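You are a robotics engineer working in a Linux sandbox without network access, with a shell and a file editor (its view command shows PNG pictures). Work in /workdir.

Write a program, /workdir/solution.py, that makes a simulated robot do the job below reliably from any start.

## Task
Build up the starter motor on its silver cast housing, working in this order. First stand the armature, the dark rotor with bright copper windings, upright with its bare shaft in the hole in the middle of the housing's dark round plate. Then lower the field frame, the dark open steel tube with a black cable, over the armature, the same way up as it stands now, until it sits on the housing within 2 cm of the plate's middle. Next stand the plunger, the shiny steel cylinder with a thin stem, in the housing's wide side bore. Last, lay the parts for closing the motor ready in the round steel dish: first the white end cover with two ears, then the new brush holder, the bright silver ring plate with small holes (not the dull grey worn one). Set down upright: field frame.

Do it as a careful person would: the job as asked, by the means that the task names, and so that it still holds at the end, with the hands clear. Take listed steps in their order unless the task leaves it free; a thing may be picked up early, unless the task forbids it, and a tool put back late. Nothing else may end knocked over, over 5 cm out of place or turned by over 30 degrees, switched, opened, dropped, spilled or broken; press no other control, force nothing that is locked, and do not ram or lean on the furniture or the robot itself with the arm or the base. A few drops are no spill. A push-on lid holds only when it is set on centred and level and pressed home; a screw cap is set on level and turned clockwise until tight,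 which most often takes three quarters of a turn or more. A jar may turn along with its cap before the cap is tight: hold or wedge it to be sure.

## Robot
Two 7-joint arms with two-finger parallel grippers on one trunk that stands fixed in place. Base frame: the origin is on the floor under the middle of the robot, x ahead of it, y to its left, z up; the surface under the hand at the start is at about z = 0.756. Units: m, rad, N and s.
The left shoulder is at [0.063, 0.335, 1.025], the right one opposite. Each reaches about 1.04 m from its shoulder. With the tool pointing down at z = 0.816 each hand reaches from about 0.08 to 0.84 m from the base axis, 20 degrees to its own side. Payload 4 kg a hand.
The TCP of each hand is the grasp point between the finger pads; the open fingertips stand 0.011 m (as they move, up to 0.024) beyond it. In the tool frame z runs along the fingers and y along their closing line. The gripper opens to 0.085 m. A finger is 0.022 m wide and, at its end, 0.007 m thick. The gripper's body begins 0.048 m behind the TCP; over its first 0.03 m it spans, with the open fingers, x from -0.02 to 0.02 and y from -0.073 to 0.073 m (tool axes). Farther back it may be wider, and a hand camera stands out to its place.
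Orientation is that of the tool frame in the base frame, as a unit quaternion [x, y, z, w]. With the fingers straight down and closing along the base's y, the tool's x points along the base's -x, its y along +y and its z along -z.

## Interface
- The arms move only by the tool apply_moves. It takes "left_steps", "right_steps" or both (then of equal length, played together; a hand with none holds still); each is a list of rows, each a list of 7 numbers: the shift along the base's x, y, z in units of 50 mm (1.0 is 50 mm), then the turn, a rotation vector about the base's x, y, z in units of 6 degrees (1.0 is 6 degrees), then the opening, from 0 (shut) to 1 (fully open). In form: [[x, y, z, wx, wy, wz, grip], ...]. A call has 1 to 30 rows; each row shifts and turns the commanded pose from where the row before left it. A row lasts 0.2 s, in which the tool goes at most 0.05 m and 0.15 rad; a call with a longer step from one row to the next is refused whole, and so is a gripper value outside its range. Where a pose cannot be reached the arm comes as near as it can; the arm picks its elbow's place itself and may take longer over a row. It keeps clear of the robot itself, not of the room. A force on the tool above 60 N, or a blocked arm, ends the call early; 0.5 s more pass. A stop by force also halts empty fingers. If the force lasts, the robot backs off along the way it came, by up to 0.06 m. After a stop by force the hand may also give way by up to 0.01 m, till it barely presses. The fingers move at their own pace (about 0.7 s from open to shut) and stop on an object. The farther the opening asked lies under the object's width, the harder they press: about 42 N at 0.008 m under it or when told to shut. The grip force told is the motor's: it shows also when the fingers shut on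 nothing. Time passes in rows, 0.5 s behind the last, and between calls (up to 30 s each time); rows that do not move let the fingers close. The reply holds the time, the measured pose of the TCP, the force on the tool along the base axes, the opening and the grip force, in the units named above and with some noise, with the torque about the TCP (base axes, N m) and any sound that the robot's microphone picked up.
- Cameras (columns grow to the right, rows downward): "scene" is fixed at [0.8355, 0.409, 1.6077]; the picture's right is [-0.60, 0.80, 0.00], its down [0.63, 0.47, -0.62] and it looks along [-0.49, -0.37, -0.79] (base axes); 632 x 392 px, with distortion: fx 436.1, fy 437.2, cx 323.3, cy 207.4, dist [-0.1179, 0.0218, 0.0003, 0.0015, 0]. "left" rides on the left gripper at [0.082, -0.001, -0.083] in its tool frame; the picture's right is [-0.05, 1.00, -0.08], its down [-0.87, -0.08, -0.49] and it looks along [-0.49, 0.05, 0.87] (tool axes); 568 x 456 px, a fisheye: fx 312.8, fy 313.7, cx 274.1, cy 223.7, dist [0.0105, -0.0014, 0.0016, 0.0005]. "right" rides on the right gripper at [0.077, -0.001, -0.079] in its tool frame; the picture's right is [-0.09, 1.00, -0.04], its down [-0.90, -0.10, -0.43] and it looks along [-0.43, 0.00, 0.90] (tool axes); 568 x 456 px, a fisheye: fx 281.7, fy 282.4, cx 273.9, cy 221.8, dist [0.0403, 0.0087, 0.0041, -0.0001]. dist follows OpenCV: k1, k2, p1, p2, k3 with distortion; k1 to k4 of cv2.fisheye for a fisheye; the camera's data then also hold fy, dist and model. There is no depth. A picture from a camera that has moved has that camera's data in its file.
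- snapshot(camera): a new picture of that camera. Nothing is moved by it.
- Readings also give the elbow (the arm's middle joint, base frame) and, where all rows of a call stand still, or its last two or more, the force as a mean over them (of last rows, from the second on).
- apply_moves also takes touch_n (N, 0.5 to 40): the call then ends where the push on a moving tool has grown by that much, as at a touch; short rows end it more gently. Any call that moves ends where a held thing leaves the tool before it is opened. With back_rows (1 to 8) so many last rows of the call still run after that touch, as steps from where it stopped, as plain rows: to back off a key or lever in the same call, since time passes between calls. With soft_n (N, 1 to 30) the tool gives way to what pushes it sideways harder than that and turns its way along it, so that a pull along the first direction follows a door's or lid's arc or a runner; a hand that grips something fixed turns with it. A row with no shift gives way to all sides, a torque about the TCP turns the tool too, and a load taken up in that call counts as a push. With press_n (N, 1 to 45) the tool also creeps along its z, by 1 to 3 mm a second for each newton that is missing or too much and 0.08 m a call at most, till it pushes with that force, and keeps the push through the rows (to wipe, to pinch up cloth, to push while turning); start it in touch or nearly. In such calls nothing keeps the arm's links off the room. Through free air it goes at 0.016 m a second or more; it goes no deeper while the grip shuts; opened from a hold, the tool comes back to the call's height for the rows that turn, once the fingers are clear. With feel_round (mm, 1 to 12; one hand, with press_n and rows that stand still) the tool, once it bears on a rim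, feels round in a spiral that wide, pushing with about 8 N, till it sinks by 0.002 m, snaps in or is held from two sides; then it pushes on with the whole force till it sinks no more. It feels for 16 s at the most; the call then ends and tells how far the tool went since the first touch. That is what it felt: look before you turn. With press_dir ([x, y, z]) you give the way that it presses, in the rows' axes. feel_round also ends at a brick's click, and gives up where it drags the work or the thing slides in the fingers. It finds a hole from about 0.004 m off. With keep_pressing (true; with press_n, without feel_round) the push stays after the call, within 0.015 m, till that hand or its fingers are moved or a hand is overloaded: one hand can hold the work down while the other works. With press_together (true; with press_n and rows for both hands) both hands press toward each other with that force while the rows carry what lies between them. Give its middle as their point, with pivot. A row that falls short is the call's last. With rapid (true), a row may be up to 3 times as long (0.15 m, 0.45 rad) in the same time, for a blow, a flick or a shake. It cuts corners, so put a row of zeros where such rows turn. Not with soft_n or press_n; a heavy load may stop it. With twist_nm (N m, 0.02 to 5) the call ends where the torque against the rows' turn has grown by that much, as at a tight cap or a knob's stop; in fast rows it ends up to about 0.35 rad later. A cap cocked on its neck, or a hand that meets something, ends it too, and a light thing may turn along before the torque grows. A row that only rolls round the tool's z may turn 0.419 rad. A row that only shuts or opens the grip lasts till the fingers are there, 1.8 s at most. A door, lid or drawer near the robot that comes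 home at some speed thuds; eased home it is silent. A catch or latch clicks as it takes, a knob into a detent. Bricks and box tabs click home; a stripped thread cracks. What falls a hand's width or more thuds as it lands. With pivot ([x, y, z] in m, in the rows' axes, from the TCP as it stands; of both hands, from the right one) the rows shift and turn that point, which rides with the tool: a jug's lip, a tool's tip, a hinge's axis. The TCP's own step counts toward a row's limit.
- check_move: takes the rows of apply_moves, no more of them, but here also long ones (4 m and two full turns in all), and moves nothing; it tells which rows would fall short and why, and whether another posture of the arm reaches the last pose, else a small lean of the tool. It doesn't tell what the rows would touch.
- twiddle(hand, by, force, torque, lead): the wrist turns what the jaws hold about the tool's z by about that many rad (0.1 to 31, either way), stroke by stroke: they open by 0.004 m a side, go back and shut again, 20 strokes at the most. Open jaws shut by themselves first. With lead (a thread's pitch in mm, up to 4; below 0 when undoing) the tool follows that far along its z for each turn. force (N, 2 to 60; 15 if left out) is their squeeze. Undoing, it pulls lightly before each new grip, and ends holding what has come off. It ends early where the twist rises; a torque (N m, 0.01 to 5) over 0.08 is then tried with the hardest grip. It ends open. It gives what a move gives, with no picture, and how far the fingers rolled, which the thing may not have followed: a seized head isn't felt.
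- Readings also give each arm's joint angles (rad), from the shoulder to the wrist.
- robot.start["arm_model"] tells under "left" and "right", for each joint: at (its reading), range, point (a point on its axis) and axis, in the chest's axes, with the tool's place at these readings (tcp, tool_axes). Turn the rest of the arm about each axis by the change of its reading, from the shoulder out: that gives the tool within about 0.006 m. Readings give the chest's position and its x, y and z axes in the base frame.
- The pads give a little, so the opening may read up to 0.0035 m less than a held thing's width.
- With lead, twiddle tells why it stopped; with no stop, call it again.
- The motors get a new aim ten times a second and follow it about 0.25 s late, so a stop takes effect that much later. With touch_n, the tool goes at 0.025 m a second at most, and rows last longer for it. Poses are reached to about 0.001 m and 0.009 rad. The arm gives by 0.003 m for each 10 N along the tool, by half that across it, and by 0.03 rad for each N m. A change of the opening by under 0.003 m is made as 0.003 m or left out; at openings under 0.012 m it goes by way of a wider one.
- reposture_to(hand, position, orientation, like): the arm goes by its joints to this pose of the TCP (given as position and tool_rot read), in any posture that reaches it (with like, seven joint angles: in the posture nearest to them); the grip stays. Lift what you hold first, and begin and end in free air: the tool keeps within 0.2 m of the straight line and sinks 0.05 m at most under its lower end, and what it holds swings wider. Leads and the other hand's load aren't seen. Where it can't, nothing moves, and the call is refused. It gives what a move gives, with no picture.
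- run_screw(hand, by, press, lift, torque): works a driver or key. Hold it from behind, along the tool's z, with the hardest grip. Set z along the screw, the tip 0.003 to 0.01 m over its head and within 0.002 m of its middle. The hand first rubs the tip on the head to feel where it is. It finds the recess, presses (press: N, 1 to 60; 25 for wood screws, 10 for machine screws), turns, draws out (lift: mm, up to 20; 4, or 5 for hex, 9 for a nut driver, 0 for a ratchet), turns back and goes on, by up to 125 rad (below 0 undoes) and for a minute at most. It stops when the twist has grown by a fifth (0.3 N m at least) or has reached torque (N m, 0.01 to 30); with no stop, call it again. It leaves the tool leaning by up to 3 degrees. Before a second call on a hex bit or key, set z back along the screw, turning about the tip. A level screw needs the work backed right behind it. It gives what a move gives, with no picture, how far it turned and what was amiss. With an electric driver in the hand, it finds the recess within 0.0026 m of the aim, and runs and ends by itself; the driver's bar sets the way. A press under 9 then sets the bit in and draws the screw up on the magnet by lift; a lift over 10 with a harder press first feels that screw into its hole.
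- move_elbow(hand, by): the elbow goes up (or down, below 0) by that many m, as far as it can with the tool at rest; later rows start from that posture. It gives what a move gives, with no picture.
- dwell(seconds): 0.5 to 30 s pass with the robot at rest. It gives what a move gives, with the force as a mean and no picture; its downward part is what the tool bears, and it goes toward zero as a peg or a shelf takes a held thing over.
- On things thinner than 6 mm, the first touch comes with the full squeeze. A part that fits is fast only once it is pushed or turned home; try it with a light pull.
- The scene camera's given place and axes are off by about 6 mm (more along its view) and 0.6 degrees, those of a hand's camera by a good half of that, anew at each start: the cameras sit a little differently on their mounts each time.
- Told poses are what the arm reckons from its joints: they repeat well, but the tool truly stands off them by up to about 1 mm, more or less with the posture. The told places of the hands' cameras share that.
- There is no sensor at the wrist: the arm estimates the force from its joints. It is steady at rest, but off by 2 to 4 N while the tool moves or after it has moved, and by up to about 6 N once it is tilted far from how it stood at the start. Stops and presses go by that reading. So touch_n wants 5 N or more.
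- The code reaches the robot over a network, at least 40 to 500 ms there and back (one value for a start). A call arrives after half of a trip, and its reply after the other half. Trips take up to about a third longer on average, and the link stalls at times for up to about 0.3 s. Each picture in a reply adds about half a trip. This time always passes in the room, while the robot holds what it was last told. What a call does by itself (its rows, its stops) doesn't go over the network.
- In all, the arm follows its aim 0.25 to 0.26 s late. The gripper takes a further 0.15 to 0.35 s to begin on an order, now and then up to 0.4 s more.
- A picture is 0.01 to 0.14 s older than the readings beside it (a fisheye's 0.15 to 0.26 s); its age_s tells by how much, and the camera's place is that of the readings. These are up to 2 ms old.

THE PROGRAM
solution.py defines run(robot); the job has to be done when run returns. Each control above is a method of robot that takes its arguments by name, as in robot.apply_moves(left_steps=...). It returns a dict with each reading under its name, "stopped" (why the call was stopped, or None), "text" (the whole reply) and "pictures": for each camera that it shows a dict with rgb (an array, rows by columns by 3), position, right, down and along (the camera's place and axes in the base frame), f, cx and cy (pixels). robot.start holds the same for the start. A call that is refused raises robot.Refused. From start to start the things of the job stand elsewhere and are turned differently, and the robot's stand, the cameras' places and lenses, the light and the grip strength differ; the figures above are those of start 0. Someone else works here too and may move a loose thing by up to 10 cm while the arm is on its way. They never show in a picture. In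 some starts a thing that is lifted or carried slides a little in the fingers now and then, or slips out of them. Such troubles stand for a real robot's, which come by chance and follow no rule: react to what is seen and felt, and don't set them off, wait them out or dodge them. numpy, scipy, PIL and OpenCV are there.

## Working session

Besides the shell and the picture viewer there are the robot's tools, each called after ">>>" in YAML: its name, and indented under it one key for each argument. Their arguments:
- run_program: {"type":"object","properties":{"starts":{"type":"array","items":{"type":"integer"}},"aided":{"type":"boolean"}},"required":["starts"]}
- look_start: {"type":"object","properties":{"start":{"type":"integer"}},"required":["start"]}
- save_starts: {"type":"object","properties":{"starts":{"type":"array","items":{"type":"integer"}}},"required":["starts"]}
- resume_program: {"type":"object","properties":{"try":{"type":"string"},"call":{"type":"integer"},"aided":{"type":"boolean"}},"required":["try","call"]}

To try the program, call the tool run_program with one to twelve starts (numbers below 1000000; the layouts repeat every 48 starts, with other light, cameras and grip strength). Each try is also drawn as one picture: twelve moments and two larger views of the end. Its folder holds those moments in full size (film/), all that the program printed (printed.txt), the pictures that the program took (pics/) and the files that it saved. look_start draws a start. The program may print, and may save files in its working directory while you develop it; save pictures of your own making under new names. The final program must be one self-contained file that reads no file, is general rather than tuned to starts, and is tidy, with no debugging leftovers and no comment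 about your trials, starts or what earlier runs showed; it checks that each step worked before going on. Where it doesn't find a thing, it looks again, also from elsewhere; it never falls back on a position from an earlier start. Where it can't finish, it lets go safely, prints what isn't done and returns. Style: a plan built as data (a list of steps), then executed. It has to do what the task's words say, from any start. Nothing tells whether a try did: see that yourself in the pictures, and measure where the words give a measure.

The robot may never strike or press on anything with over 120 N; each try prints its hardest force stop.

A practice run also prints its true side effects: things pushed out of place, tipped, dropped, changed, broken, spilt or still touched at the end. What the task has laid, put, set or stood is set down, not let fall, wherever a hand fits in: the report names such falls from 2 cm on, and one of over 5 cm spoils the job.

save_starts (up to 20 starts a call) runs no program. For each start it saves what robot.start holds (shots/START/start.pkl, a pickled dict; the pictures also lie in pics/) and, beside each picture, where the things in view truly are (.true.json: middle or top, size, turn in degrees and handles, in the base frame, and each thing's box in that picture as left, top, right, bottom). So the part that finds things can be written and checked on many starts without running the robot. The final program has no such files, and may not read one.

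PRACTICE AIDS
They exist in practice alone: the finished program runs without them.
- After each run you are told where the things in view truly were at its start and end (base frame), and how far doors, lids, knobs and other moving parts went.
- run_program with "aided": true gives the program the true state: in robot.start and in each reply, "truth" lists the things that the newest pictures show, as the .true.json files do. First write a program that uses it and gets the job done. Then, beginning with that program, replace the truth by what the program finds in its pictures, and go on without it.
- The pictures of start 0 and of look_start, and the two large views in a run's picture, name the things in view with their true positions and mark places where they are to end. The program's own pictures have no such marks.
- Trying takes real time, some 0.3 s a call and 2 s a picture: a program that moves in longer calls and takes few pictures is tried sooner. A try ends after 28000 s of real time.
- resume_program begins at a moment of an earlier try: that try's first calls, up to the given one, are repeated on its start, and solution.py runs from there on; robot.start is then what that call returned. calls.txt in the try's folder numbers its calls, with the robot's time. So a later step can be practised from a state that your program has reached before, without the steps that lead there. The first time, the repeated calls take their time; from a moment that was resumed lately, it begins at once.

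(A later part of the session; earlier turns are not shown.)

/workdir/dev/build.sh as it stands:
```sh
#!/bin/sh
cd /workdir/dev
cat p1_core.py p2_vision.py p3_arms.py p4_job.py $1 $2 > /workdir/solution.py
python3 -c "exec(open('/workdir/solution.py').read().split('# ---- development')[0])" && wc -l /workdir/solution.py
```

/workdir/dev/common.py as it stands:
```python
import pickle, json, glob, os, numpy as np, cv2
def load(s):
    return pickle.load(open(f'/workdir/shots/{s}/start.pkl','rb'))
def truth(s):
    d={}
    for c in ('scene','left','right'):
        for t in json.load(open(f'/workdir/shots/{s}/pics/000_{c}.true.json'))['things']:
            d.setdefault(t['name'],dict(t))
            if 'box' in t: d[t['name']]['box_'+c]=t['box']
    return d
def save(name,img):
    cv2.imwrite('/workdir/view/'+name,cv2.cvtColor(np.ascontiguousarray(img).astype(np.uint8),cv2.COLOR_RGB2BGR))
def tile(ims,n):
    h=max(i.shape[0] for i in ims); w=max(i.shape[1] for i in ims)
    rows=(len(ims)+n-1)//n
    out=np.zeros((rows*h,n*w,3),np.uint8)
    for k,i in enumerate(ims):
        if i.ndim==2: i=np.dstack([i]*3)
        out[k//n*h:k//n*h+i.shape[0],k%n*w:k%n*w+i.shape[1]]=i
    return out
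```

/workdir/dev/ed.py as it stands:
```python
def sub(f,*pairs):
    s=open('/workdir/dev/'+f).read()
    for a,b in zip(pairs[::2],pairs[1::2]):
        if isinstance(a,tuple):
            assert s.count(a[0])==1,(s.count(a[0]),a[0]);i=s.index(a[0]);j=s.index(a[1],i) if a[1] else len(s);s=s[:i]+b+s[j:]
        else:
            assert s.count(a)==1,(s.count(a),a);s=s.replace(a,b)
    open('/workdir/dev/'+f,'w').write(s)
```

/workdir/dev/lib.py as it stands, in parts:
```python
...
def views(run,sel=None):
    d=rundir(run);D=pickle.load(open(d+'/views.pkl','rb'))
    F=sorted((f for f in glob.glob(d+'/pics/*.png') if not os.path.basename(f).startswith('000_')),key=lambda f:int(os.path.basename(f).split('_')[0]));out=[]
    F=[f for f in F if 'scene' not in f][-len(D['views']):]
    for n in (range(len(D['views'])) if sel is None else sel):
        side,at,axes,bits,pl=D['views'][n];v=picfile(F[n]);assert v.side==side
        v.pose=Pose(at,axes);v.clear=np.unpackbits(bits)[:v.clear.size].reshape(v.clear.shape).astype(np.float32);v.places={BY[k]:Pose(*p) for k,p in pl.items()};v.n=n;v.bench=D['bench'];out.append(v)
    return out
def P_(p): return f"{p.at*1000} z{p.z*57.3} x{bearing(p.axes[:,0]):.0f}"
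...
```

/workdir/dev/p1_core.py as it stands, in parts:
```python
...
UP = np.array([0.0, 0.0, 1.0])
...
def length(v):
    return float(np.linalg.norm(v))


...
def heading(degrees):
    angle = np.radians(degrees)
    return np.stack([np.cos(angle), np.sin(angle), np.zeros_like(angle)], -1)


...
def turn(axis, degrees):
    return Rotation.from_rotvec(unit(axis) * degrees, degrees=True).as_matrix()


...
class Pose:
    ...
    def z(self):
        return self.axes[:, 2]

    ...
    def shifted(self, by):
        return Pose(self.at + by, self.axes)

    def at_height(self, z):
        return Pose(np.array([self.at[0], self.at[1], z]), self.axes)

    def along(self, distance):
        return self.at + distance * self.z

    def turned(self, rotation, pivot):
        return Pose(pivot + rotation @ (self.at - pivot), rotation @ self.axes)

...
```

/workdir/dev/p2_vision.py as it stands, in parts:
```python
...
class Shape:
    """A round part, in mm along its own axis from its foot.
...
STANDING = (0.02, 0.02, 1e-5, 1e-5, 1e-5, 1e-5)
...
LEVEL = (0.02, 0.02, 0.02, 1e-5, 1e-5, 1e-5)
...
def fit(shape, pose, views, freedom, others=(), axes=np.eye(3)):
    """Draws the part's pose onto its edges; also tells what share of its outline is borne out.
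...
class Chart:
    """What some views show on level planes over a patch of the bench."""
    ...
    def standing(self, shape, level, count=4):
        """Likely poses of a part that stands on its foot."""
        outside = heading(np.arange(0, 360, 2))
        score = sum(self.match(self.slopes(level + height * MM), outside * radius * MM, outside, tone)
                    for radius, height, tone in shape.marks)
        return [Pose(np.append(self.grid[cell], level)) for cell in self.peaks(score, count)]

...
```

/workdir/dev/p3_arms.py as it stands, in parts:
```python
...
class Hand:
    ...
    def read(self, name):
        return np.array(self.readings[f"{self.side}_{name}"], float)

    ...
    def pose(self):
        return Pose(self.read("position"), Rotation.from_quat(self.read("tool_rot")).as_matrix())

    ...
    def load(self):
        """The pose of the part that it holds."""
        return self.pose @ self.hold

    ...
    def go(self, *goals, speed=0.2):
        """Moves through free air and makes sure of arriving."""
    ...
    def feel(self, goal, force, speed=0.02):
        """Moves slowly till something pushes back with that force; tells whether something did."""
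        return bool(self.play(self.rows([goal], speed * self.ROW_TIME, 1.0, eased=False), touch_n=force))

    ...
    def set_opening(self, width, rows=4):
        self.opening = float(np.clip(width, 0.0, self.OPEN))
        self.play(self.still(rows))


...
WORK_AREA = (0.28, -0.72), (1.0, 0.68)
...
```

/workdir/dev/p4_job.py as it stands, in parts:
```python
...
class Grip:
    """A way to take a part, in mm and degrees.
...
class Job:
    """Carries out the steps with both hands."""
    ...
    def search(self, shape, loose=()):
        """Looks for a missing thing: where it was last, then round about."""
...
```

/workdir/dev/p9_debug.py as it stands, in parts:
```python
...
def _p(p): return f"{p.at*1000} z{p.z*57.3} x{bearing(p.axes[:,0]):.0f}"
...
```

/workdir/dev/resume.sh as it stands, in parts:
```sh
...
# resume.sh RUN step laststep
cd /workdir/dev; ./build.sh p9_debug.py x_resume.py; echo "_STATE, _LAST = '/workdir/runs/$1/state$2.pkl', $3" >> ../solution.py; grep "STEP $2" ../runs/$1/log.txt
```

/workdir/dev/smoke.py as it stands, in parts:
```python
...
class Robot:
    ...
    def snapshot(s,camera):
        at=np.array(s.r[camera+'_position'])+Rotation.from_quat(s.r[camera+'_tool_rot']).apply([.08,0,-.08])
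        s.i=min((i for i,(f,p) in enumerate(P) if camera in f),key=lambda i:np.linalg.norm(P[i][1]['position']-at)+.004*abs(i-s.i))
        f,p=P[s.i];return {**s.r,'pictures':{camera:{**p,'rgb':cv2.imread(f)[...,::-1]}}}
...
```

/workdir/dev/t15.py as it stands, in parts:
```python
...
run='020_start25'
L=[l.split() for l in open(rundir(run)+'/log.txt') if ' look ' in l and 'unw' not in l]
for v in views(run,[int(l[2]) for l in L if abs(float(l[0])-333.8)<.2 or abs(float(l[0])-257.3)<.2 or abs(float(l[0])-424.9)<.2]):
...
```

View /workdir/view/a.png

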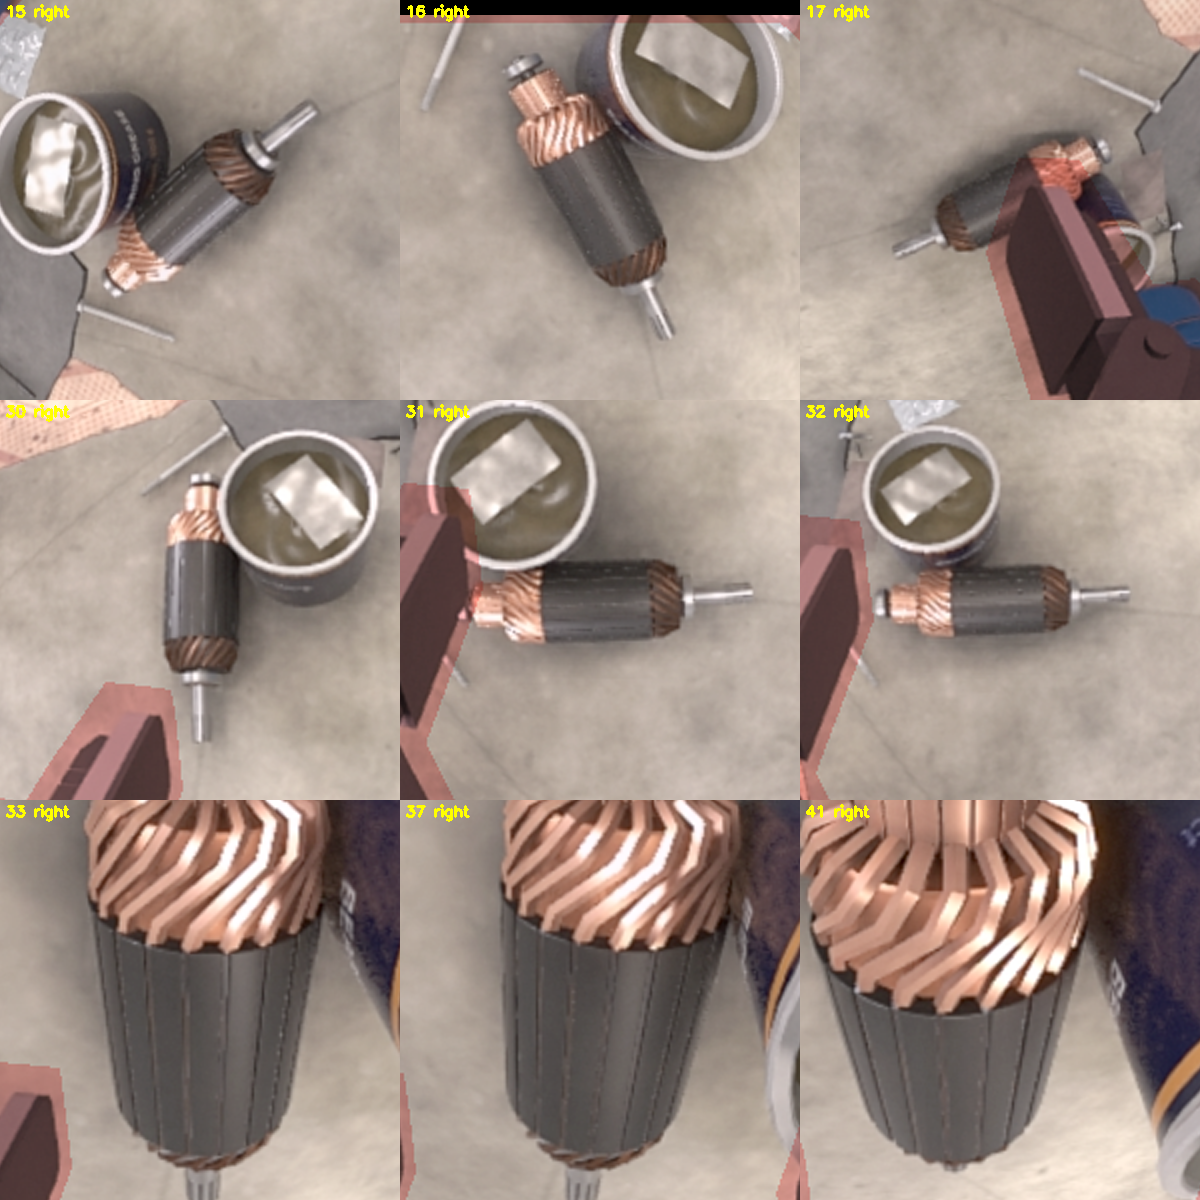

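```bash
cd /workdir/dev && grep "TROUBLE.*\(slipped\|left the tool\|come along\)" ../runs/0{27,28,31,35,36,38}*/log.txt | sed 's/  */ /g; s/..\/runs\///; s/\/log.txt//; s/; the commanded pose is now the measured one//' | cut -c1-150; ls -d ../runs/0{27,28,31,35,36,38}* | wc -l; cat > t19.py <<'E'
from lib import *
from dataclasses import replace
for run in '038_start120 036_start110 036_start113 038_start127 035_start105 027_start3 028_start37 038_start125'.split():
    V=views(run,range(14));b=V[0].bench;c=Chart(V,*WORK_AREA);res=[]
    for r in (44,46,48,50,52):
        T=Shape('tin',rims=((r,88,1),(r-3.5,88,-1)),walls=((r-1.5,5,80,-1),),solids=((r,0,88,r-4),),marks=((r,88,1),(r-5,88,-1),(r-1,40,-1),(r-1,15,-1)))
        P=c.standing(T,b,6)
        for k,p in enumerate(P):
            q,s=fit(T,p,V,LEVEL);res.append((round(s,2),r,k,(q.at-b*UP)*1000,round(fit(T,p,V,STANDING)[1],2)))
    res.sort(key=lambda x:-x[0]);print(run,*res[:2],[x[0] for x in res if length(x[3]-res[0][3])>30][:1])
E
python3 t19.py | sed 's/array//g'
```

```text
027_start21: 113.6 TROUBLE the armature has slipped from the fingers []
027_start3: 109.3 TROUBLE the armature has slipped from the fingers []
028_start20: 262.6 TROUBLE the armature has slipped from the fingers [ 564.4 -299.7 830.8] []
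028_start42: 105.1 TROUBLE the armature has slipped from the fingers [ 583.3 -322.6 890.5] []
028_start8: 397.8 TROUBLE stopped in row 10 (left hand): the held thing left the tool []
031_start5: 432.9 TROUBLE the brush holder has slipped from the fingers [440.4 294.7 837.7] []
035_start102: 369.6 TROUBLE stopped in row 6 (left hand): the held thing left the tool []
035_start102: 462.2 TROUBLE the brush holder has slipped from the fingers [467.1 209.5 823.7] []
035_start103: 113.0 TROUBLE the armature has slipped from the fingers [ 506.4 -396.3 864.6] []
035_start103: 492.2 TROUBLE stopped in row 7 (left hand): the held thing left the tool []
038_start120: 111.6 TROUBLE the armature has slipped from the fingers [ 456.3 -311.2 886. ] []
038_start128: 334.4 TROUBLE stopped in row 10 (left hand): the held thing left the tool []
038_start128: 427.0 TROUBLE the brush holder has slipped from the fingers [464.7 97.4 827.2] []
038_start128: 475.4 TROUBLE the brush holder has slipped from the fingers [475.6 120.8 828.5] []
38
038_start120 (0.65, 52, 0, ([ 725.1, -455.7,    2.2]), 0.62) (0.43, 50, 0, ([ 723.2, -452. ,    4. ]), 0.37) [0.32]
036_start110 (0.53, 52, 0, ([ 762.4, -396. ,    1.1]), 0.52) (0.38, 50, 0, ([ 760.3, -394.4,    2.3]), 0.36) [0.31]
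036_start113 (0.62, 52, 0, ([ 717.9, -510.9,    3.3]), 0.53) (0.45, 50, 0, ([ 715. , -507. ,    5.5]), 0.38) [0.29]
038_start127 (0.67, 52, 0, ([ 790.1, -454. ,    2. ]), 0.61) (0.46, 46, 3, ([ 799.7, -455.9,    0.7]), 0.44) [0.41]
035_start105 (0.58, 52, 0, ([ 776.9, -317.6,    2.3]), 0.58) (0.42, 50, 0, ([ 774.3, -314.6,    4.6]), 0.38) [0.29]
027_start3 (0.62, 52, 0, ([ 840.5, -334.2,    1.7]), 0.55) (0.45, 50, 0, ([ 835.9, -332.8,    4.2]), 0.36) [0.38]
028_start37 (0.68, 52, 0, ([ 769.8, -520.6,    3.2]), 0.61) (0.49, 50, 0, ([ 766.7, -517. ,    4.5]), 0.44) [0.45]
038_start125 (0.57, 52, 0, ([ 820.1, -343.5,    0.8]), 0.53) (0.38, 50, 0, ([ 818.7, -341.5,    1.7]), 0.37) [0.35]
```

```bash
cd /workdir/dev && cat x_resume.py; grep " 234.3 s" ../runs/038_start120/calls.txt; cat > x_piv.py <<'E'


def _run(robot):
    S = pickle.load(open('/workdir/runs/038_start120/state0.pkl', 'rb'))
    robot.start['arm_model'] = S['model']
    robot.start['pictures'] = {c: robot.snapshot(camera=c)['pictures'][c] for c in ('left', 'right')}
    job = Job(robot); hand = job.hands[1]; b = job.scene.bench = S['bench']
    hand.correction = Pose(*S['corr'][1])
    def tr():
        r = robot.snapshot(camera='scene')
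        print([(t['centre'], t['tilt'], t['foot_top_z']) for t in r['truth'] if t['name'] == 'armature'], hand.pose.at * 1000, hand.width, hand.read('wrist_force'), hand.read('grip_force'))
    d = heading(37); foot = np.array([.642, -.428, b + .0285]) - .1055 * d
    place = Pose(foot, turn(UP, 37) @ turn([0, 1, 0], 90))
    g = Grip(186, 31.6, 8, -70)
    tool = min((place @ g.tool(s) for s in (0, 180)), key=lambda p: p.z[2])
    print(_p(tool))
    hand.opening = 0.052
    hand.go(hand.pose.at_height(1.15), tool.at_height(1.1), tool.shifted(0.12 * UP))
    print(hand.feel(tool, 10)); hand.go(tool, speed=0.02)
    hand.set_opening(0.037); hand.set_opening(0.016); tr()
    for a0, a1 in ((12, 25), (25, 45), (45, 60), (60, 75), (75, 90)):
        way = [Pose(tool.at + 0.186 * (np.cos(a) - 1) * d + (0.186 * np.sin(a) + 0.007 * np.cos(a) - 0.0285) * UP, tool.axes) for a in np.radians(np.linspace(a0, a1, 4)[1:])]
        hand.go(*way, speed=0.05); tr()
    hand.go(hand.pose.shifted(0.04 * UP), speed=0.03); tr()
    robot.dwell(seconds=5); tr()
E
./build.sh p9_debug.py x_piv.py
```

```text
def _resume(robot):
    S = pickle.load(open(_STATE, 'rb')); n = int(_STATE[-5])
    robot.start['arm_model'] = S['model']
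    robot.start['pictures'] = {s: robot.snapshot(camera=s)['pictures'][s] for s in ('left','right')}
    by = {s.name: s for s in SHAPES}
    def survey(j):
        j.scene.bench, j.scene.free = S['bench'], S['free']
        j.scene.places = {by[k]: Pose(*p) for k, p in S['places'].items()}
        for h, c in zip(j.hands, S['corr']): h.correction = Pose(*c)
        _log('bench', j.scene.bench)
    Job.survey = survey
    del PLAN[_LAST + 1:]
    _run0(robot)
_run0, _run = _run, _resume
108 234.3 s apply_moves
1514 /workdir/solution.py
```

>>> resume_program:
  try: "038_start120"
  call: 108
  aided: true

```text
start 120: the program ran to its end; ended at 239 s after 3 calls; force stops 0; side effects: none; picture: runs/039_start120/film.png
truly, at the start (base frame, m): armature middle [0.407, -0.403, 0.86], turned 134.0 degrees; housing bearing bore top [0.548, -0.144, 0.795], turned -94.0 degrees; field frame middle [0.584, 0.097, 0.822], turned -2.0 degrees; field frame seat top [0.548, -0.144, 0.837], turned -94.0 degrees; solenoid plunger middle [0.409, -0.231, 0.766], turned -92.0 degrees; plunger bore top [0.511, -0.035, 0.773], turned -94.0 degrees; end cover middle [0.647, 0.262, 0.774], turned 165.0 degrees; screw dish top [0.488, 0.275, 0.769], turned -82.0 degrees; brush holder middle [0.458, 0.109, 0.764], turned 130.0 degrees; number one carbon brush middle [0.445, 0.125, 0.763], slid to -0.0 (shut 0.0, open 0.007); number four carbon brush middle [0.474, 0.122, 0.763], slid to -0.0 (shut 0.0, open 0.007); steel parts dish middle [0.488, 0.275, 0.776], turned -82.0 degrees; drive housing middle [0.533, -0.097, 0.798], turned -94.0 degrees; field lead middle [0.634, 0.055, 0.796]
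truly, at the end (base frame, m): armature middle [0.642, -0.428, 0.784], turned 127.0 degrees; housing bearing bore top [0.551, -0.14, 0.795], turned -91.0 degrees; field frame middle [0.584, 0.097, 0.822], turned -2.0 degrees; field frame seat top [0.551, -0.14, 0.837], turned -91.0 degrees; solenoid plunger middle [0.409, -0.231, 0.766], turned -92.0 degrees; plunger bore top [0.51, -0.032, 0.773], turned -91.0 degrees; end cover middle [0.647, 0.262, 0.774], turned 165.0 degrees; screw dish top [0.488, 0.275, 0.769], turned -82.0 degrees; brush holder middle [0.458, 0.109, 0.764], turned 130.0 degrees; foil seal middle [0.741, -0.464, 0.824], its own corners [[0.733, -0.427, 0.823], [0.714, -0.49, 0.824], [0.75, -0.501, 0.823], [0.769, -0.438, 0.824]], 100% lying open; grease tin middle [0.729, -0.461, 0.799], turned -95.0 degrees; empty pail middle [0.55, 0.669, 0.879], turned 67.0 degrees; six by eighty-five millimetre hex bolt middle [0.735, -0.325, 0.759], turned 73.0 degrees; emery strip middle [0.807, -0.432, 0.758], its own corners [[0.767, -0.403, 0.756], [0.809, -0.482, 0.755], [0.848, -0.461, 0.758], [0.806, -0.382, 0.76]], 100% lying open; alternator rotor middle [0.862, -0.64, 0.899], turned -94.0 degrees; four by twelve millimetre screw middle [0.849, -0.474, 0.757], turned 62.0 degrees
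truly, parts that move: number one carbon brush slides from 0 (shut) to 7 (open) mm: -0 at the start, -0 to -0 on the way, -0 at the end; number four carbon brush slides from 0 (shut) to 7 (open) mm: -0 at the start, -0 to -0 on the way, -0 at the end; empty pail handle turns from 0 (shut) to 236 (open) degrees: -0 at the start, -0 to -0 on the way, -0 at the end; scrap pail handle turns from 0 (shut) to 236 (open) degrees: -0 at the start, -0 to -0 on the way, -0 at the end
[ 710.4 -376.5  797.9] z[-15.7 -11.8 -53.8] x37
Traceback (most recent call last):
  File "solution.py", line 1484, in run
    _run(_Counted(robot))
    ~~~~^^^^^^^^^^^^^^^^^
  File "solution.py", line 1507, in _run
    hand.go(hand.pose.at_height(1.15), tool.at_height(1.1), tool.shifted(0.12 * UP))
    ~~~~~~~^^^^^^^^^^^^^^^^^^^^^^^^^^^^^^^^^^^^^^^^^^^^^^^^^^^^^^^^^^^^^^^^^^^^^^^^^
  File "solution.py", line 769, in go
    raise Trouble(f"the {self.side} arm fell short of its aim")
<run_path>.Trouble: the right arm fell short of its aim
```

```bash
cd /workdir/dev && sed -i 's/Grip(186, 31.6, 8, -70)/Grip(186, 31.6, 8, -88)/; s/hand.go(hand.pose.at_height(1.15), tool.at_height(1.1), /hand.go(tool.at_height(1.0), /; s/hand.opening = 0.052/hand.opening = 0.046/' x_piv.py; ./build.sh p9_debug.py x_piv.py
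```

```text
1514 /workdir/solution.py
```

>>> resume_program:
  try: "038_start120"
  call: 108
  aided: true

```text
start 120: the program ran to its end; ended at 249 s after 5 calls; force stops 0; side effects: grease tin is still touched; picture: runs/040_start120/film.png
truly, at the start (base frame, m): armature middle [0.407, -0.403, 0.86], turned 134.0 degrees; housing bearing bore top [0.548, -0.144, 0.795], turned -94.0 degrees; field frame middle [0.584, 0.097, 0.822], turned -2.0 degrees; field frame seat top [0.548, -0.144, 0.837], turned -94.0 degrees; solenoid plunger middle [0.409, -0.231, 0.766], turned -92.0 degrees; plunger bore top [0.511, -0.035, 0.773], turned -94.0 degrees; end cover middle [0.647, 0.262, 0.774], turned 165.0 degrees; screw dish top [0.488, 0.275, 0.769], turned -82.0 degrees; brush holder middle [0.458, 0.109, 0.764], turned 130.0 degrees; number one carbon brush middle [0.445, 0.125, 0.763], slid to -0.0 (shut 0.0, open 0.007); number four carbon brush middle [0.474, 0.122, 0.763], slid to -0.0 (shut 0.0, open 0.007); steel parts dish middle [0.488, 0.275, 0.776], turned -82.0 degrees; drive housing middle [0.533, -0.097, 0.798], turned -94.0 degrees; field lead middle [0.634, 0.055, 0.796]
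truly, at the end (base frame, m): armature middle [0.644, -0.431, 0.784], turned 127.0 degrees; housing bearing bore top [0.551, -0.14, 0.795], turned -91.0 degrees; field frame middle [0.584, 0.097, 0.822], turned -2.0 degrees; field frame seat top [0.551, -0.14, 0.837], turned -91.0 degrees; solenoid plunger middle [0.409, -0.231, 0.766], turned -92.0 degrees; plunger bore top [0.51, -0.032, 0.773], turned -91.0 degrees; end cover middle [0.647, 0.262, 0.774], turned 165.0 degrees; screw dish top [0.488, 0.275, 0.769], turned -82.0 degrees; brush holder middle [0.458, 0.109, 0.764], turned 130.0 degrees; six by eighty-five millimetre hex bolt middle [0.735, -0.325, 0.759], turned 73.0 degrees; grease tin middle [0.732, -0.463, 0.799], turned -95.0 degrees; foil seal middle [0.744, -0.467, 0.824], its own corners [[0.736, -0.43, 0.823], [0.716, -0.492, 0.824], [0.752, -0.504, 0.823], [0.772, -0.441, 0.824]], 100% lying open; emery strip middle [0.807, -0.432, 0.758], its own corners [[0.767, -0.403, 0.756], [0.809, -0.482, 0.755], [0.848, -0.461, 0.758], [0.806, -0.382, 0.76]], 100% lying open; four by twelve millimetre screw middle [0.849, -0.474, 0.757], turned 62.0 degrees; four by twelve millimetre screw middle [0.89, -0.34, 0.761], turned 143.0 degrees; five by thirty millimetre hex bolt middle [0.861, -0.484, 0.76], turned 121.0 degrees
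truly, parts that move: number one carbon brush slides from 0 (shut) to 7 (open) mm: -0 at the start, -0 to -0 on the way, -0 at the end; number four carbon brush slides from 0 (shut) to 7 (open) mm: -0 at the start, -0 to -0 on the way, -0 at the end
[ 706.7 -379.2  798.8] z[ -1.6  -1.2 -57.3] x37
True
Traceback (most recent call last):
  File "solution.py", line 1484, in run
    _run(_Counted(robot))
    ~~~~^^^^^^^^^^^^^^^^^
  File "solution.py", line 1508, in _run
    print(hand.feel(tool, 10)); hand.go(tool, speed=0.02)
                                ~~~~~~~^^^^^^^^^^^^^^^^^^
  File "solution.py", line 769, in go
    raise Trouble(f"the {self.side} arm fell short of its aim")
<run_path>.Trouble: the right arm fell short of its aim
```

```bash
cd /workdir/dev && python3 - <<'E'
from ed import sub
sub('x_piv.py',"tool = min((place @ g.tool(s) for s in (0, 180)), key=lambda p: p.z[2])","tool = min((place @ g.tool(s) for s in (145, 215)), key=lambda p: p.z[1]); side = 145 if np.allclose(tool.at, (place @ g.tool(145)).at) else 215",
"hand.go(tool.at_height(1.0), tool.shifted(0.12 * UP))","hand.go(Pose(tool.along(-0.08), tool.axes).at_height(1.0), Pose(tool.along(-0.08), tool.axes))",
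("        way = [Pose(","        hand.go(*way"),"""        way = [place.turned(turn(np.cross(d, UP), a), place.at).at_height(b + max(0.0285 * np.cos(np.radians(a)) - 0.072 * np.sin(np.radians(a)), 0.007 * np.cos(np.radians(a))))
               @ Grip(186, 31.6, 8, -88 + a * 88 / 90).tool(180 + (side - 180) * min(1, (90 - a) / 65)) for a in np.linspace(a0, a1, 4)[1:]]
""")
E
./build.sh p9_debug.py x_piv.py
```

```text
1515 /workdir/solution.py
```

>>> resume_program:
  try: "038_start120"
  call: 108
  aided: true

```text
start 120: the program ran to its end; ended at 239 s after 3 calls; force stops 0; side effects: drive housing is still touched; picture: runs/041_start120/film.png
truly, at the start (base frame, m): armature middle [0.407, -0.403, 0.86], turned 134.0 degrees; housing bearing bore top [0.548, -0.144, 0.795], turned -94.0 degrees; field frame middle [0.584, 0.097, 0.822], turned -2.0 degrees; field frame seat top [0.548, -0.144, 0.837], turned -94.0 degrees; solenoid plunger middle [0.409, -0.231, 0.766], turned -92.0 degrees; plunger bore top [0.511, -0.035, 0.773], turned -94.0 degrees; end cover middle [0.647, 0.262, 0.774], turned 165.0 degrees; screw dish top [0.488, 0.275, 0.769], turned -82.0 degrees; brush holder middle [0.458, 0.109, 0.764], turned 130.0 degrees; number one carbon brush middle [0.445, 0.125, 0.763], slid to -0.0 (shut 0.0, open 0.007); number four carbon brush middle [0.474, 0.122, 0.763], slid to -0.0 (shut 0.0, open 0.007); steel parts dish middle [0.488, 0.275, 0.776], turned -82.0 degrees; drive housing middle [0.533, -0.097, 0.798], turned -94.0 degrees; field lead middle [0.634, 0.055, 0.796]
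truly, at the end (base frame, m): armature middle [0.642, -0.428, 0.784], turned 127.0 degrees; housing bearing bore top [0.552, -0.14, 0.795], turned -91.0 degrees; field frame middle [0.584, 0.097, 0.822], turned -2.0 degrees; field frame seat top [0.552, -0.14, 0.837], turned -91.0 degrees; solenoid plunger middle [0.409, -0.231, 0.766], turned -92.0 degrees; plunger bore top [0.51, -0.033, 0.773], turned -91.0 degrees; end cover middle [0.647, 0.262, 0.774], turned 165.0 degrees; screw dish top [0.488, 0.275, 0.769], turned -82.0 degrees; brush holder middle [0.458, 0.109, 0.764], turned 130.0 degrees; foil seal middle [0.741, -0.464, 0.824], its own corners [[0.733, -0.427, 0.823], [0.714, -0.49, 0.824], [0.75, -0.501, 0.823], [0.769, -0.438, 0.824]], 100% lying open; grease tin middle [0.729, -0.461, 0.799], turned -95.0 degrees; six by eighty-five millimetre hex bolt middle [0.735, -0.325, 0.759], turned 73.0 degrees; emery strip middle [0.807, -0.432, 0.758], its own corners [[0.767, -0.403, 0.756], [0.809, -0.482, 0.755], [0.848, -0.461, 0.758], [0.806, -0.382, 0.76]], 100% lying open; empty pail middle [0.55, 0.669, 0.879], turned 67.0 degrees; drive housing middle [0.534, -0.093, 0.798], turned -91.0 degrees; four by twelve millimetre screw middle [0.849, -0.474, 0.757], turned 62.0 degrees
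truly, parts that move: number one carbon brush slides from 0 (shut) to 7 (open) mm: -0 at the start, -0 to -0 on the way, -0 at the end; number four carbon brush slides from 0 (shut) to 7 (open) mm: -0 at the start, -0 to -0 on the way, -0 at the end
[ 701.6 -372.4  771.7] z[ 18.2 -27.4  46.9] x36
Traceback (most recent call last):
  File "solution.py", line 1484, in run
    _run(_Counted(robot))
    ~~~~^^^^^^^^^^^^^^^^^
  File "solution.py", line 1507, in _run
    hand.go(Pose(tool.along(-0.08), tool.axes).at_height(1.0), Pose(tool.along(-0.08), tool.axes))
    ~~~~~~~^^^^^^^^^^^^^^^^^^^^^^^^^^^^^^^^^^^^^^^^^^^^^^^^^^^^^^^^^^^^^^^^^^^^^^^^^^^^^^^^^^^^^^^
  File "solution.py", line 764, in go
    raise Trouble(stopped)
<run_path>.Trouble: stopped in row 15 (right hand): the arm was blocked (hand on something outside); the commanded pose is now the measured one
```

```bash
cd /workdir/dev && sed -i 's/(145, 215)/(-35, 35)/; s/side = 145 if np.allclose(tool.at, (place @ g.tool(145)).at) else 215/side = 35 if np.allclose(tool.at, (place @ g.tool(35)).at) else -35/; s/tool(180 + (side - 180) \* min/tool(side * min/' x_piv.py; python3 - <<'E'
from lib import *
b=.7554
src=open('x_piv.py').read().split('\n')
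L=[l[4:] for l in src if l.startswith(('    d = ','    place = ','    g = ','    tool = '))]
exec('\n'.join(L));print(P_(tool),side)
i=[k for k,l in enumerate(src) if 'way = [' in l][0]
for a0,a1 in ((12,25),(25,45),(75,90)):
    exec(src[i].strip()+src[i+1]);print(P_(way[0]),P_(way[-1]))
E
./build.sh p9_debug.py x_piv.py
```

```text
[ 701.6 -372.4  796.1] z[ 18.2 -27.4 -46.9] x36 -35
[ 696.3 -376.9  827.2] z[ 15.3 -27.6 -47.8] x27 [ 688.9 -383.1  853.1] z[ 13.4 -26.7 -48.9] x22
[ 681.3 -390.2  872.3] z[ 11.1 -23.  -51.3] x21 [ 660.9 -408.4  906.1] z[  7.1 -15.1 -54.8] x20
[ 583.5 -471.8  954.7] z[  0.3  -0.9 -57.3] x32 [ 557.7 -491.5  956.3] z[  0.    0.  -57.3] x37
1515 /workdir/solution.py
```

>>> resume_program:
  try: "038_start120"
  call: 108
  aided: true

```text
start 120: the program ran to its end; ended at 277 s after 22 calls; force stops 0; side effects: armature is still touched; picture: runs/042_start120/film.png
truly, at the start (base frame, m): armature middle [0.407, -0.403, 0.86], turned 134.0 degrees; housing bearing bore top [0.548, -0.144, 0.795], turned -94.0 degrees; field frame middle [0.584, 0.097, 0.822], turned -2.0 degrees; field frame seat top [0.548, -0.144, 0.837], turned -94.0 degrees; solenoid plunger middle [0.409, -0.231, 0.766], turned -92.0 degrees; plunger bore top [0.511, -0.035, 0.773], turned -94.0 degrees; end cover middle [0.647, 0.262, 0.774], turned 165.0 degrees; screw dish top [0.488, 0.275, 0.769], turned -82.0 degrees; brush holder middle [0.458, 0.109, 0.764], turned 130.0 degrees; number one carbon brush middle [0.445, 0.125, 0.763], slid to -0.0 (shut 0.0, open 0.007); number four carbon brush middle [0.474, 0.122, 0.763], slid to -0.0 (shut 0.0, open 0.007); steel parts dish middle [0.488, 0.275, 0.776], turned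 -82.0 degrees; drive housing middle [0.533, -0.097, 0.798], turned -94.0 degrees; field lead middle [0.634, 0.055, 0.796]
truly, at the end (base frame, m): armature middle [0.545, -0.501, 0.904], turned -116.0 degrees; housing bearing bore top [0.551, -0.14, 0.795], turned -91.0 degrees; field frame middle [0.584, 0.097, 0.822], turned -2.0 degrees; field frame seat top [0.551, -0.14, 0.837], turned -91.0 degrees; solenoid plunger middle [0.409, -0.231, 0.766], turned -92.0 degrees; plunger bore top [0.51, -0.032, 0.773], turned -91.0 degrees; end cover middle [0.647, 0.262, 0.774], turned 165.0 degrees; screw dish top [0.488, 0.275, 0.769], turned -82.0 degrees; brush holder middle [0.458, 0.109, 0.764], turned 130.0 degrees; foil seal middle [0.741, -0.464, 0.824], its own corners [[0.733, -0.427, 0.823], [0.714, -0.49, 0.824], [0.75, -0.501, 0.823], [0.769, -0.438, 0.824]], 100% lying open; grease tin middle [0.729, -0.461, 0.799], turned -95.0 degrees; six by eighty-five millimetre hex bolt middle [0.735, -0.325, 0.759], turned 73.0 degrees; empty pail middle [0.55, 0.669, 0.879], turned 67.0 degrees; emery strip middle [0.807, -0.432, 0.758], its own corners [[0.767, -0.403, 0.756], [0.809, -0.482, 0.755], [0.848, -0.461, 0.758], [0.806, -0.382, 0.76]], 100% lying open; alternator rotor middle [0.862, -0.64, 0.899], turned -94.0 degrees; screw bag middle [0.838, -0.556, 0.758]
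truly, parts that move: number one carbon brush slides from 0 (shut) to 7 (open) mm: -0 at the start, -0 to -0 on the way, -0 at the end; number four carbon brush slides from 0 (shut) to 7 (open) mm: -0 at the start, -0 to -0 on the way, -0 at the end; scrap pail handle turns from 0 (shut) to 236 (open) degrees: -0 at the start, -0 to -0 on the way, -0 at the end
[ 701.6 -372.4  796.1] z[ 18.2 -27.4 -46.9] x36
False
[([0.642, -0.428, 0.784], 90, [0.748, 0.82])] [ 702.4 -372.4  797. ] 0.0315 [-0.1 -0.7  1.4] 38.8
[([0.631, -0.433, 0.805], 65, [0.731, 0.879])] [ 688.7 -382.4  851.8] 0.0315 [ 0.   0.5 -8.1] 39.0
[([0.615, -0.447, 0.836], 44, [0.739, 0.933])] [ 660.9 -407.9  906.9] 0.0315 [ 0.5  1.9 -7.6] 38.5
[([0.597, -0.461, 0.851], 28, [0.742, 0.96])] [ 630.8 -433.9  934.6] 0.0315 [-0.9  1.5 -8.1] 39.1
[([0.58, -0.473, 0.86], 8, [0.751, 0.97])] [ 596.3 -461.8  952.2] 0.0315 [ -0.3   2.4 -12.7] 39.4
[([0.545, -0.501, 0.864], 5, [0.756, 0.973])] [ 557.4 -491.5  956.6] 0.0315 [ -0.5   1.8 -10. ] 38.7
[([0.545, -0.501, 0.904], 5, [0.795, 1.012])] [ 557.6 -491.8  996.4] 0.0315 [ -2.3  -0.2 -10.8] 38.2
[([0.545, -0.501, 0.904], 5, [0.795, 1.012])] [ 557.6 -491.8  996.4] 0.0315 [ -2.3  -0.2 -10.8] 38.2
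```

```bash
cd /workdir/dev && cat > t19.py <<'E'
from lib import *
for run in '038_start120 036_start110 036_start113 038_start127 035_start105 027_start3 028_start37 038_start125'.split():
    V=views(run,range(14));b=V[0].bench;c=Chart(V,*WORK_AREA);res=[]
    mk=lambda r,t,h,w=1.5:Shape('tin',rims=((r,h,1),(r-t,h,-1)),walls=((r-w,5,80,-1),),solids=((r-1,0,h,r-t),),marks=((r,h,1),(r-5,h,-1),(r-1,40,-1),(r-1,15,-1)))
    p=c.standing(mk(54,4,88),b,6)[0]
    for r,t,h,w in product((53,54,55),(4,5.5),(87,89),(1.5,3)):
        q,s=fit(mk(r,t,h,w),p,V,STANDING);res.append((round(s,2),r,t,h,w))
    res.sort(reverse=True);print(run,*res[:4])
E
python3 t19.py; cat > t20.py <<'E'
from lib import *
import re
cases=[]
for d in sorted(glob.glob('/workdir/runs/0*/log.txt')):
    run=d.split('/')[-2]
    if run[:3]<'027': continue
    L=open(d).read().split('\n');looks=[];srch=False
    for i,l in enumerate(L):
        if 'SEARCH' in l: srch='armature' in l
        if 'GRIP' in l: srch=False
        if m:=re.search(r'look (\d+)',l): looks.append(int(m[1]))
        if srch and 'settle armature' in l and 'TRUTH' in L[i+1]:
            n=[float(x) for x in re.findall(r'-?[\d.]+',L[i+1])];cases.append((run,looks[-3:],np.array(n[1:4]),n[4],n[5],'False' not in l))
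pickle.dump(cases,open('lying.pkl','wb'))
for c in cases: print(c[0],c[1],c[2]*1000,*c[3:])
E
python3 t20.py
```

```text
038_start120 (0.96, 55, 5.5, 89, 3) (0.96, 54, 5.5, 89, 3) (0.91, 54, 4, 89, 3) (0.86, 53, 4, 89, 3)
036_start110 (0.88, 55, 5.5, 89, 3) (0.88, 54, 5.5, 89, 3) (0.84, 54, 5.5, 87, 3) (0.82, 55, 5.5, 87, 3)
036_start113 (0.89, 54, 5.5, 89, 3) (0.85, 55, 5.5, 89, 3) (0.78, 54, 4, 89, 3) (0.76, 54, 5.5, 89, 1.5)
038_start127 (0.96, 55, 5.5, 89, 3) (0.95, 54, 5.5, 89, 3) (0.94, 54, 5.5, 87, 3) (0.94, 54, 4, 89, 3)
035_start105 (0.94, 54, 5.5, 89, 3) (0.92, 55, 5.5, 89, 3) (0.81, 54, 5.5, 89, 1.5) (0.77, 53, 4, 89, 3)
027_start3 (0.94, 55, 5.5, 89, 3) (0.91, 54, 5.5, 89, 3) (0.84, 55, 5.5, 87, 3) (0.84, 54, 5.5, 87, 3)
028_start37 (0.95, 55, 5.5, 89, 3) (0.95, 54, 5.5, 89, 3) (0.91, 54, 4, 89, 3) (0.86, 55, 5.5, 87, 3)
038_start125 (0.92, 55, 5.5, 89, 3) (0.87, 54, 5.5, 89, 3) (0.86, 54, 5.5, 87, 3) (0.84, 55, 5.5, 87, 3)
027_start21 [15, 16, 17] [ 409. -453.  867.] -149.0 0.0 True
027_start3 [15, 16, 17] [ 486. -228.  864.] 6.0 0.0 True
028_start42 [15, 16, 17] [ 582. -322.  868.] 117.0 0.0 True
033_start20 [1, 2, 3] [ 568. -269.  813.] -168.0 114.0 False
033_start20 [4, 5, 6] [ 568. -269.  813.] -168.0 114.0 False
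033_start20 [7, 8, 9] [ 568. -269.  813.] -168.0 114.0 False
033_start20 [10, 11, 12] [ 568. -269.  813.] -168.0 114.0 False
033_start20 [13, 14, 15] [ 568. -269.  813.] -168.0 114.0 False
033_start20 [16, 17, 18] [ 568. -269.  813.] -168.0 114.0 False
033_start20 [19, 20, 21] [ 568. -269.  813.] -168.0 114.0 False
033_start20 [22, 23, 24] [ 568. -269.  813.] -168.0 114.0 False
033_start20 [25, 26, 27] [ 568. -269.  813.] -168.0 114.0 False
033_start20 [28, 29, 30] [ 568. -269.  813.] -168.0 114.0 False
033_start20 [31, 32, 33] [ 568. -269.  813.] -168.0 114.0 False
033_start20 [34, 35, 36] [ 568. -269.  813.] -168.0 114.0 False
033_start20 [37, 38, 39] [ 568. -269.  813.] -168.0 114.0 False
033_start20 [40, 41, 42] [ 568. -269.  813.] -168.0 114.0 False
033_start20 [43, 44, 45] [ 568. -269.  813.] -168.0 114.0 False
033_start20 [46, 47, 48] [ 568. -269.  813.] -168.0 114.0 False
033_start20 [49, 50, 51] [ 568. -269.  813.] -168.0 114.0 False
033_start20 [52, 53, 54] [ 568. -269.  813.] -168.0 114.0 False
033_start20 [55, 56, 57] [ 568. -269.  813.] -168.0 114.0 False
033_start20 [58, 59, 60] [ 568. -269.  813.] -168.0 114.0 False
033_start20 [61, 62, 63] [ 568. -269.  813.] -168.0 114.0 False
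033_start20 [64, 65, 66] [ 568. -269.  813.] -168.0 114.0 False
033_start20 [67, 68, 69] [ 568. -269.  813.] -168.0 114.0 False
033_start20 [70, 71, 72] [ 568. -269.  813.] -168.0 114.0 False
033_start20 [73, 74, 75] [ 568. -269.  813.] -168.0 114.0 False
033_start20 [76, 77, 78] [ 568. -269.  813.] -168.0 114.0 False
033_start20 [79, 80, 81] [ 568. -269.  813.] -168.0 114.0 False
033_start20 [82, 83, 84] [ 568. -269.  813.] -168.0 114.0 False
033_start20 [85, 86, 87] [ 568. -269.  813.] -168.0 114.0 False
033_start20 [88, 89, 90] [ 568. -269.  813.] -168.0 114.0 False
033_start20 [91, 92, 93] [ 568. -269.  813.] -168.0 114.0 False
033_start20 [94, 95, 96] [ 568. -269.  813.] -168.0 114.0 False
033_start20 [97, 98, 99] [ 568. -269.  813.] -168.0 114.0 False
033_start20 [100, 101, 102] [ 568. -269.  813.] -168.0 114.0 False
033_start20 [103, 104, 105] [ 568. -269.  813.] -168.0 114.0 False
033_start20 [106, 107, 108] [ 568. -269.  813.] -168.0 114.0 False
033_start20 [109, 110, 111] [ 568. -269.  813.] -168.0 114.0 False
033_start20 [112, 113, 114] [ 568. -269.  813.] -168.0 114.0 False
033_start20 [115, 116, 117] [ 568. -269.  813.] -168.0 114.0 False
033_start20 [118, 119, 120] [ 568. -269.  813.] -168.0 114.0 False
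033_start20 [121, 122, 123] [ 568. -269.  813.] -168.0 114.0 False
033_start20 [124, 125, 126] [ 568. -269.  813.] -168.0 114.0 False
033_start20 [127, 128, 129] [ 568. -269.  813.] -168.0 114.0 False
033_start20 [130, 131, 132] [ 568. -269.  813.] -168.0 114.0 False
033_start20 [133, 134, 135] [ 568. -269.  813.] -168.0 114.0 False
033_start20 [136, 137, 138] [ 568. -269.  813.] -168.0 114.0 False
033_start20 [139, 140, 141] [ 568. -269.  813.] -168.0 114.0 False
033_start20 [142, 143, 144] [ 568. -269.  813.] -168.0 114.0 False
033_start20 [145, 146, 147] [ 568. -269.  813.] -168.0 114.0 False
033_start20 [148, 149, 150] [ 568. -269.  813.] -168.0 114.0 False
033_start20 [151, 152, 153] [ 568. -269.  813.] -168.0 114.0 False
033_start20 [154, 155, 156] [ 568. -269.  813.] -168.0 114.0 False
033_start20 [157, 158, 159] [ 568. -269.  813.] -168.0 114.0 False
033_start20 [160, 161, 162] [ 568. -269.  813.] -168.0 114.0 False
034_start20 [1, 2, 3] [ 568. -269.  813.] -168.0 114.0 True
035_start103 [15, 16, 17] [ 505. -396.  873.] -60.0 0.0 True
038_start120 [15, 16, 17] [ 642. -428.  784.] 127.0 90.0 False
038_start120 [18, 19, 20] [ 642. -428.  784.] 127.0 90.0 False
038_start120 [21, 22, 23] [ 642. -428.  784.] 127.0 90.0 False
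038_start120 [24, 25, 26] [ 642. -428.  784.] 127.0 90.0 False
038_start120 [27, 28, 29] [ 642. -428.  784.] 127.0 90.0 False
038_start120 [30, 31, 32] [ 642. -428.  784.] 127.0 90.0 True
038_start120 [34, 35, 36] [ 642. -428.  784.] 127.0 90.0 True
038_start120 [38, 39, 40] [ 633. -417.  784.] 127.0 90.0 True
038_start120 [42, 43, 44] [ 631. -415.  784.] 127.0 90.0 False
038_start120 [45, 46, 47] [ 631. -415.  784.] 127.0 90.0 True
038_start120 [49, 50, 51] [ 631. -415.  784.] 127.0 90.0 False
038_start120 [52, 53, 54] [ 631. -415.  784.] 127.0 90.0 True
038_start125 [17, 18, 19] [ 532. -290.  873.] 31.0 0.0 True
038_start125 [23, 24, 25] [ 530. -292.  873.] 31.0 0.0 True
```

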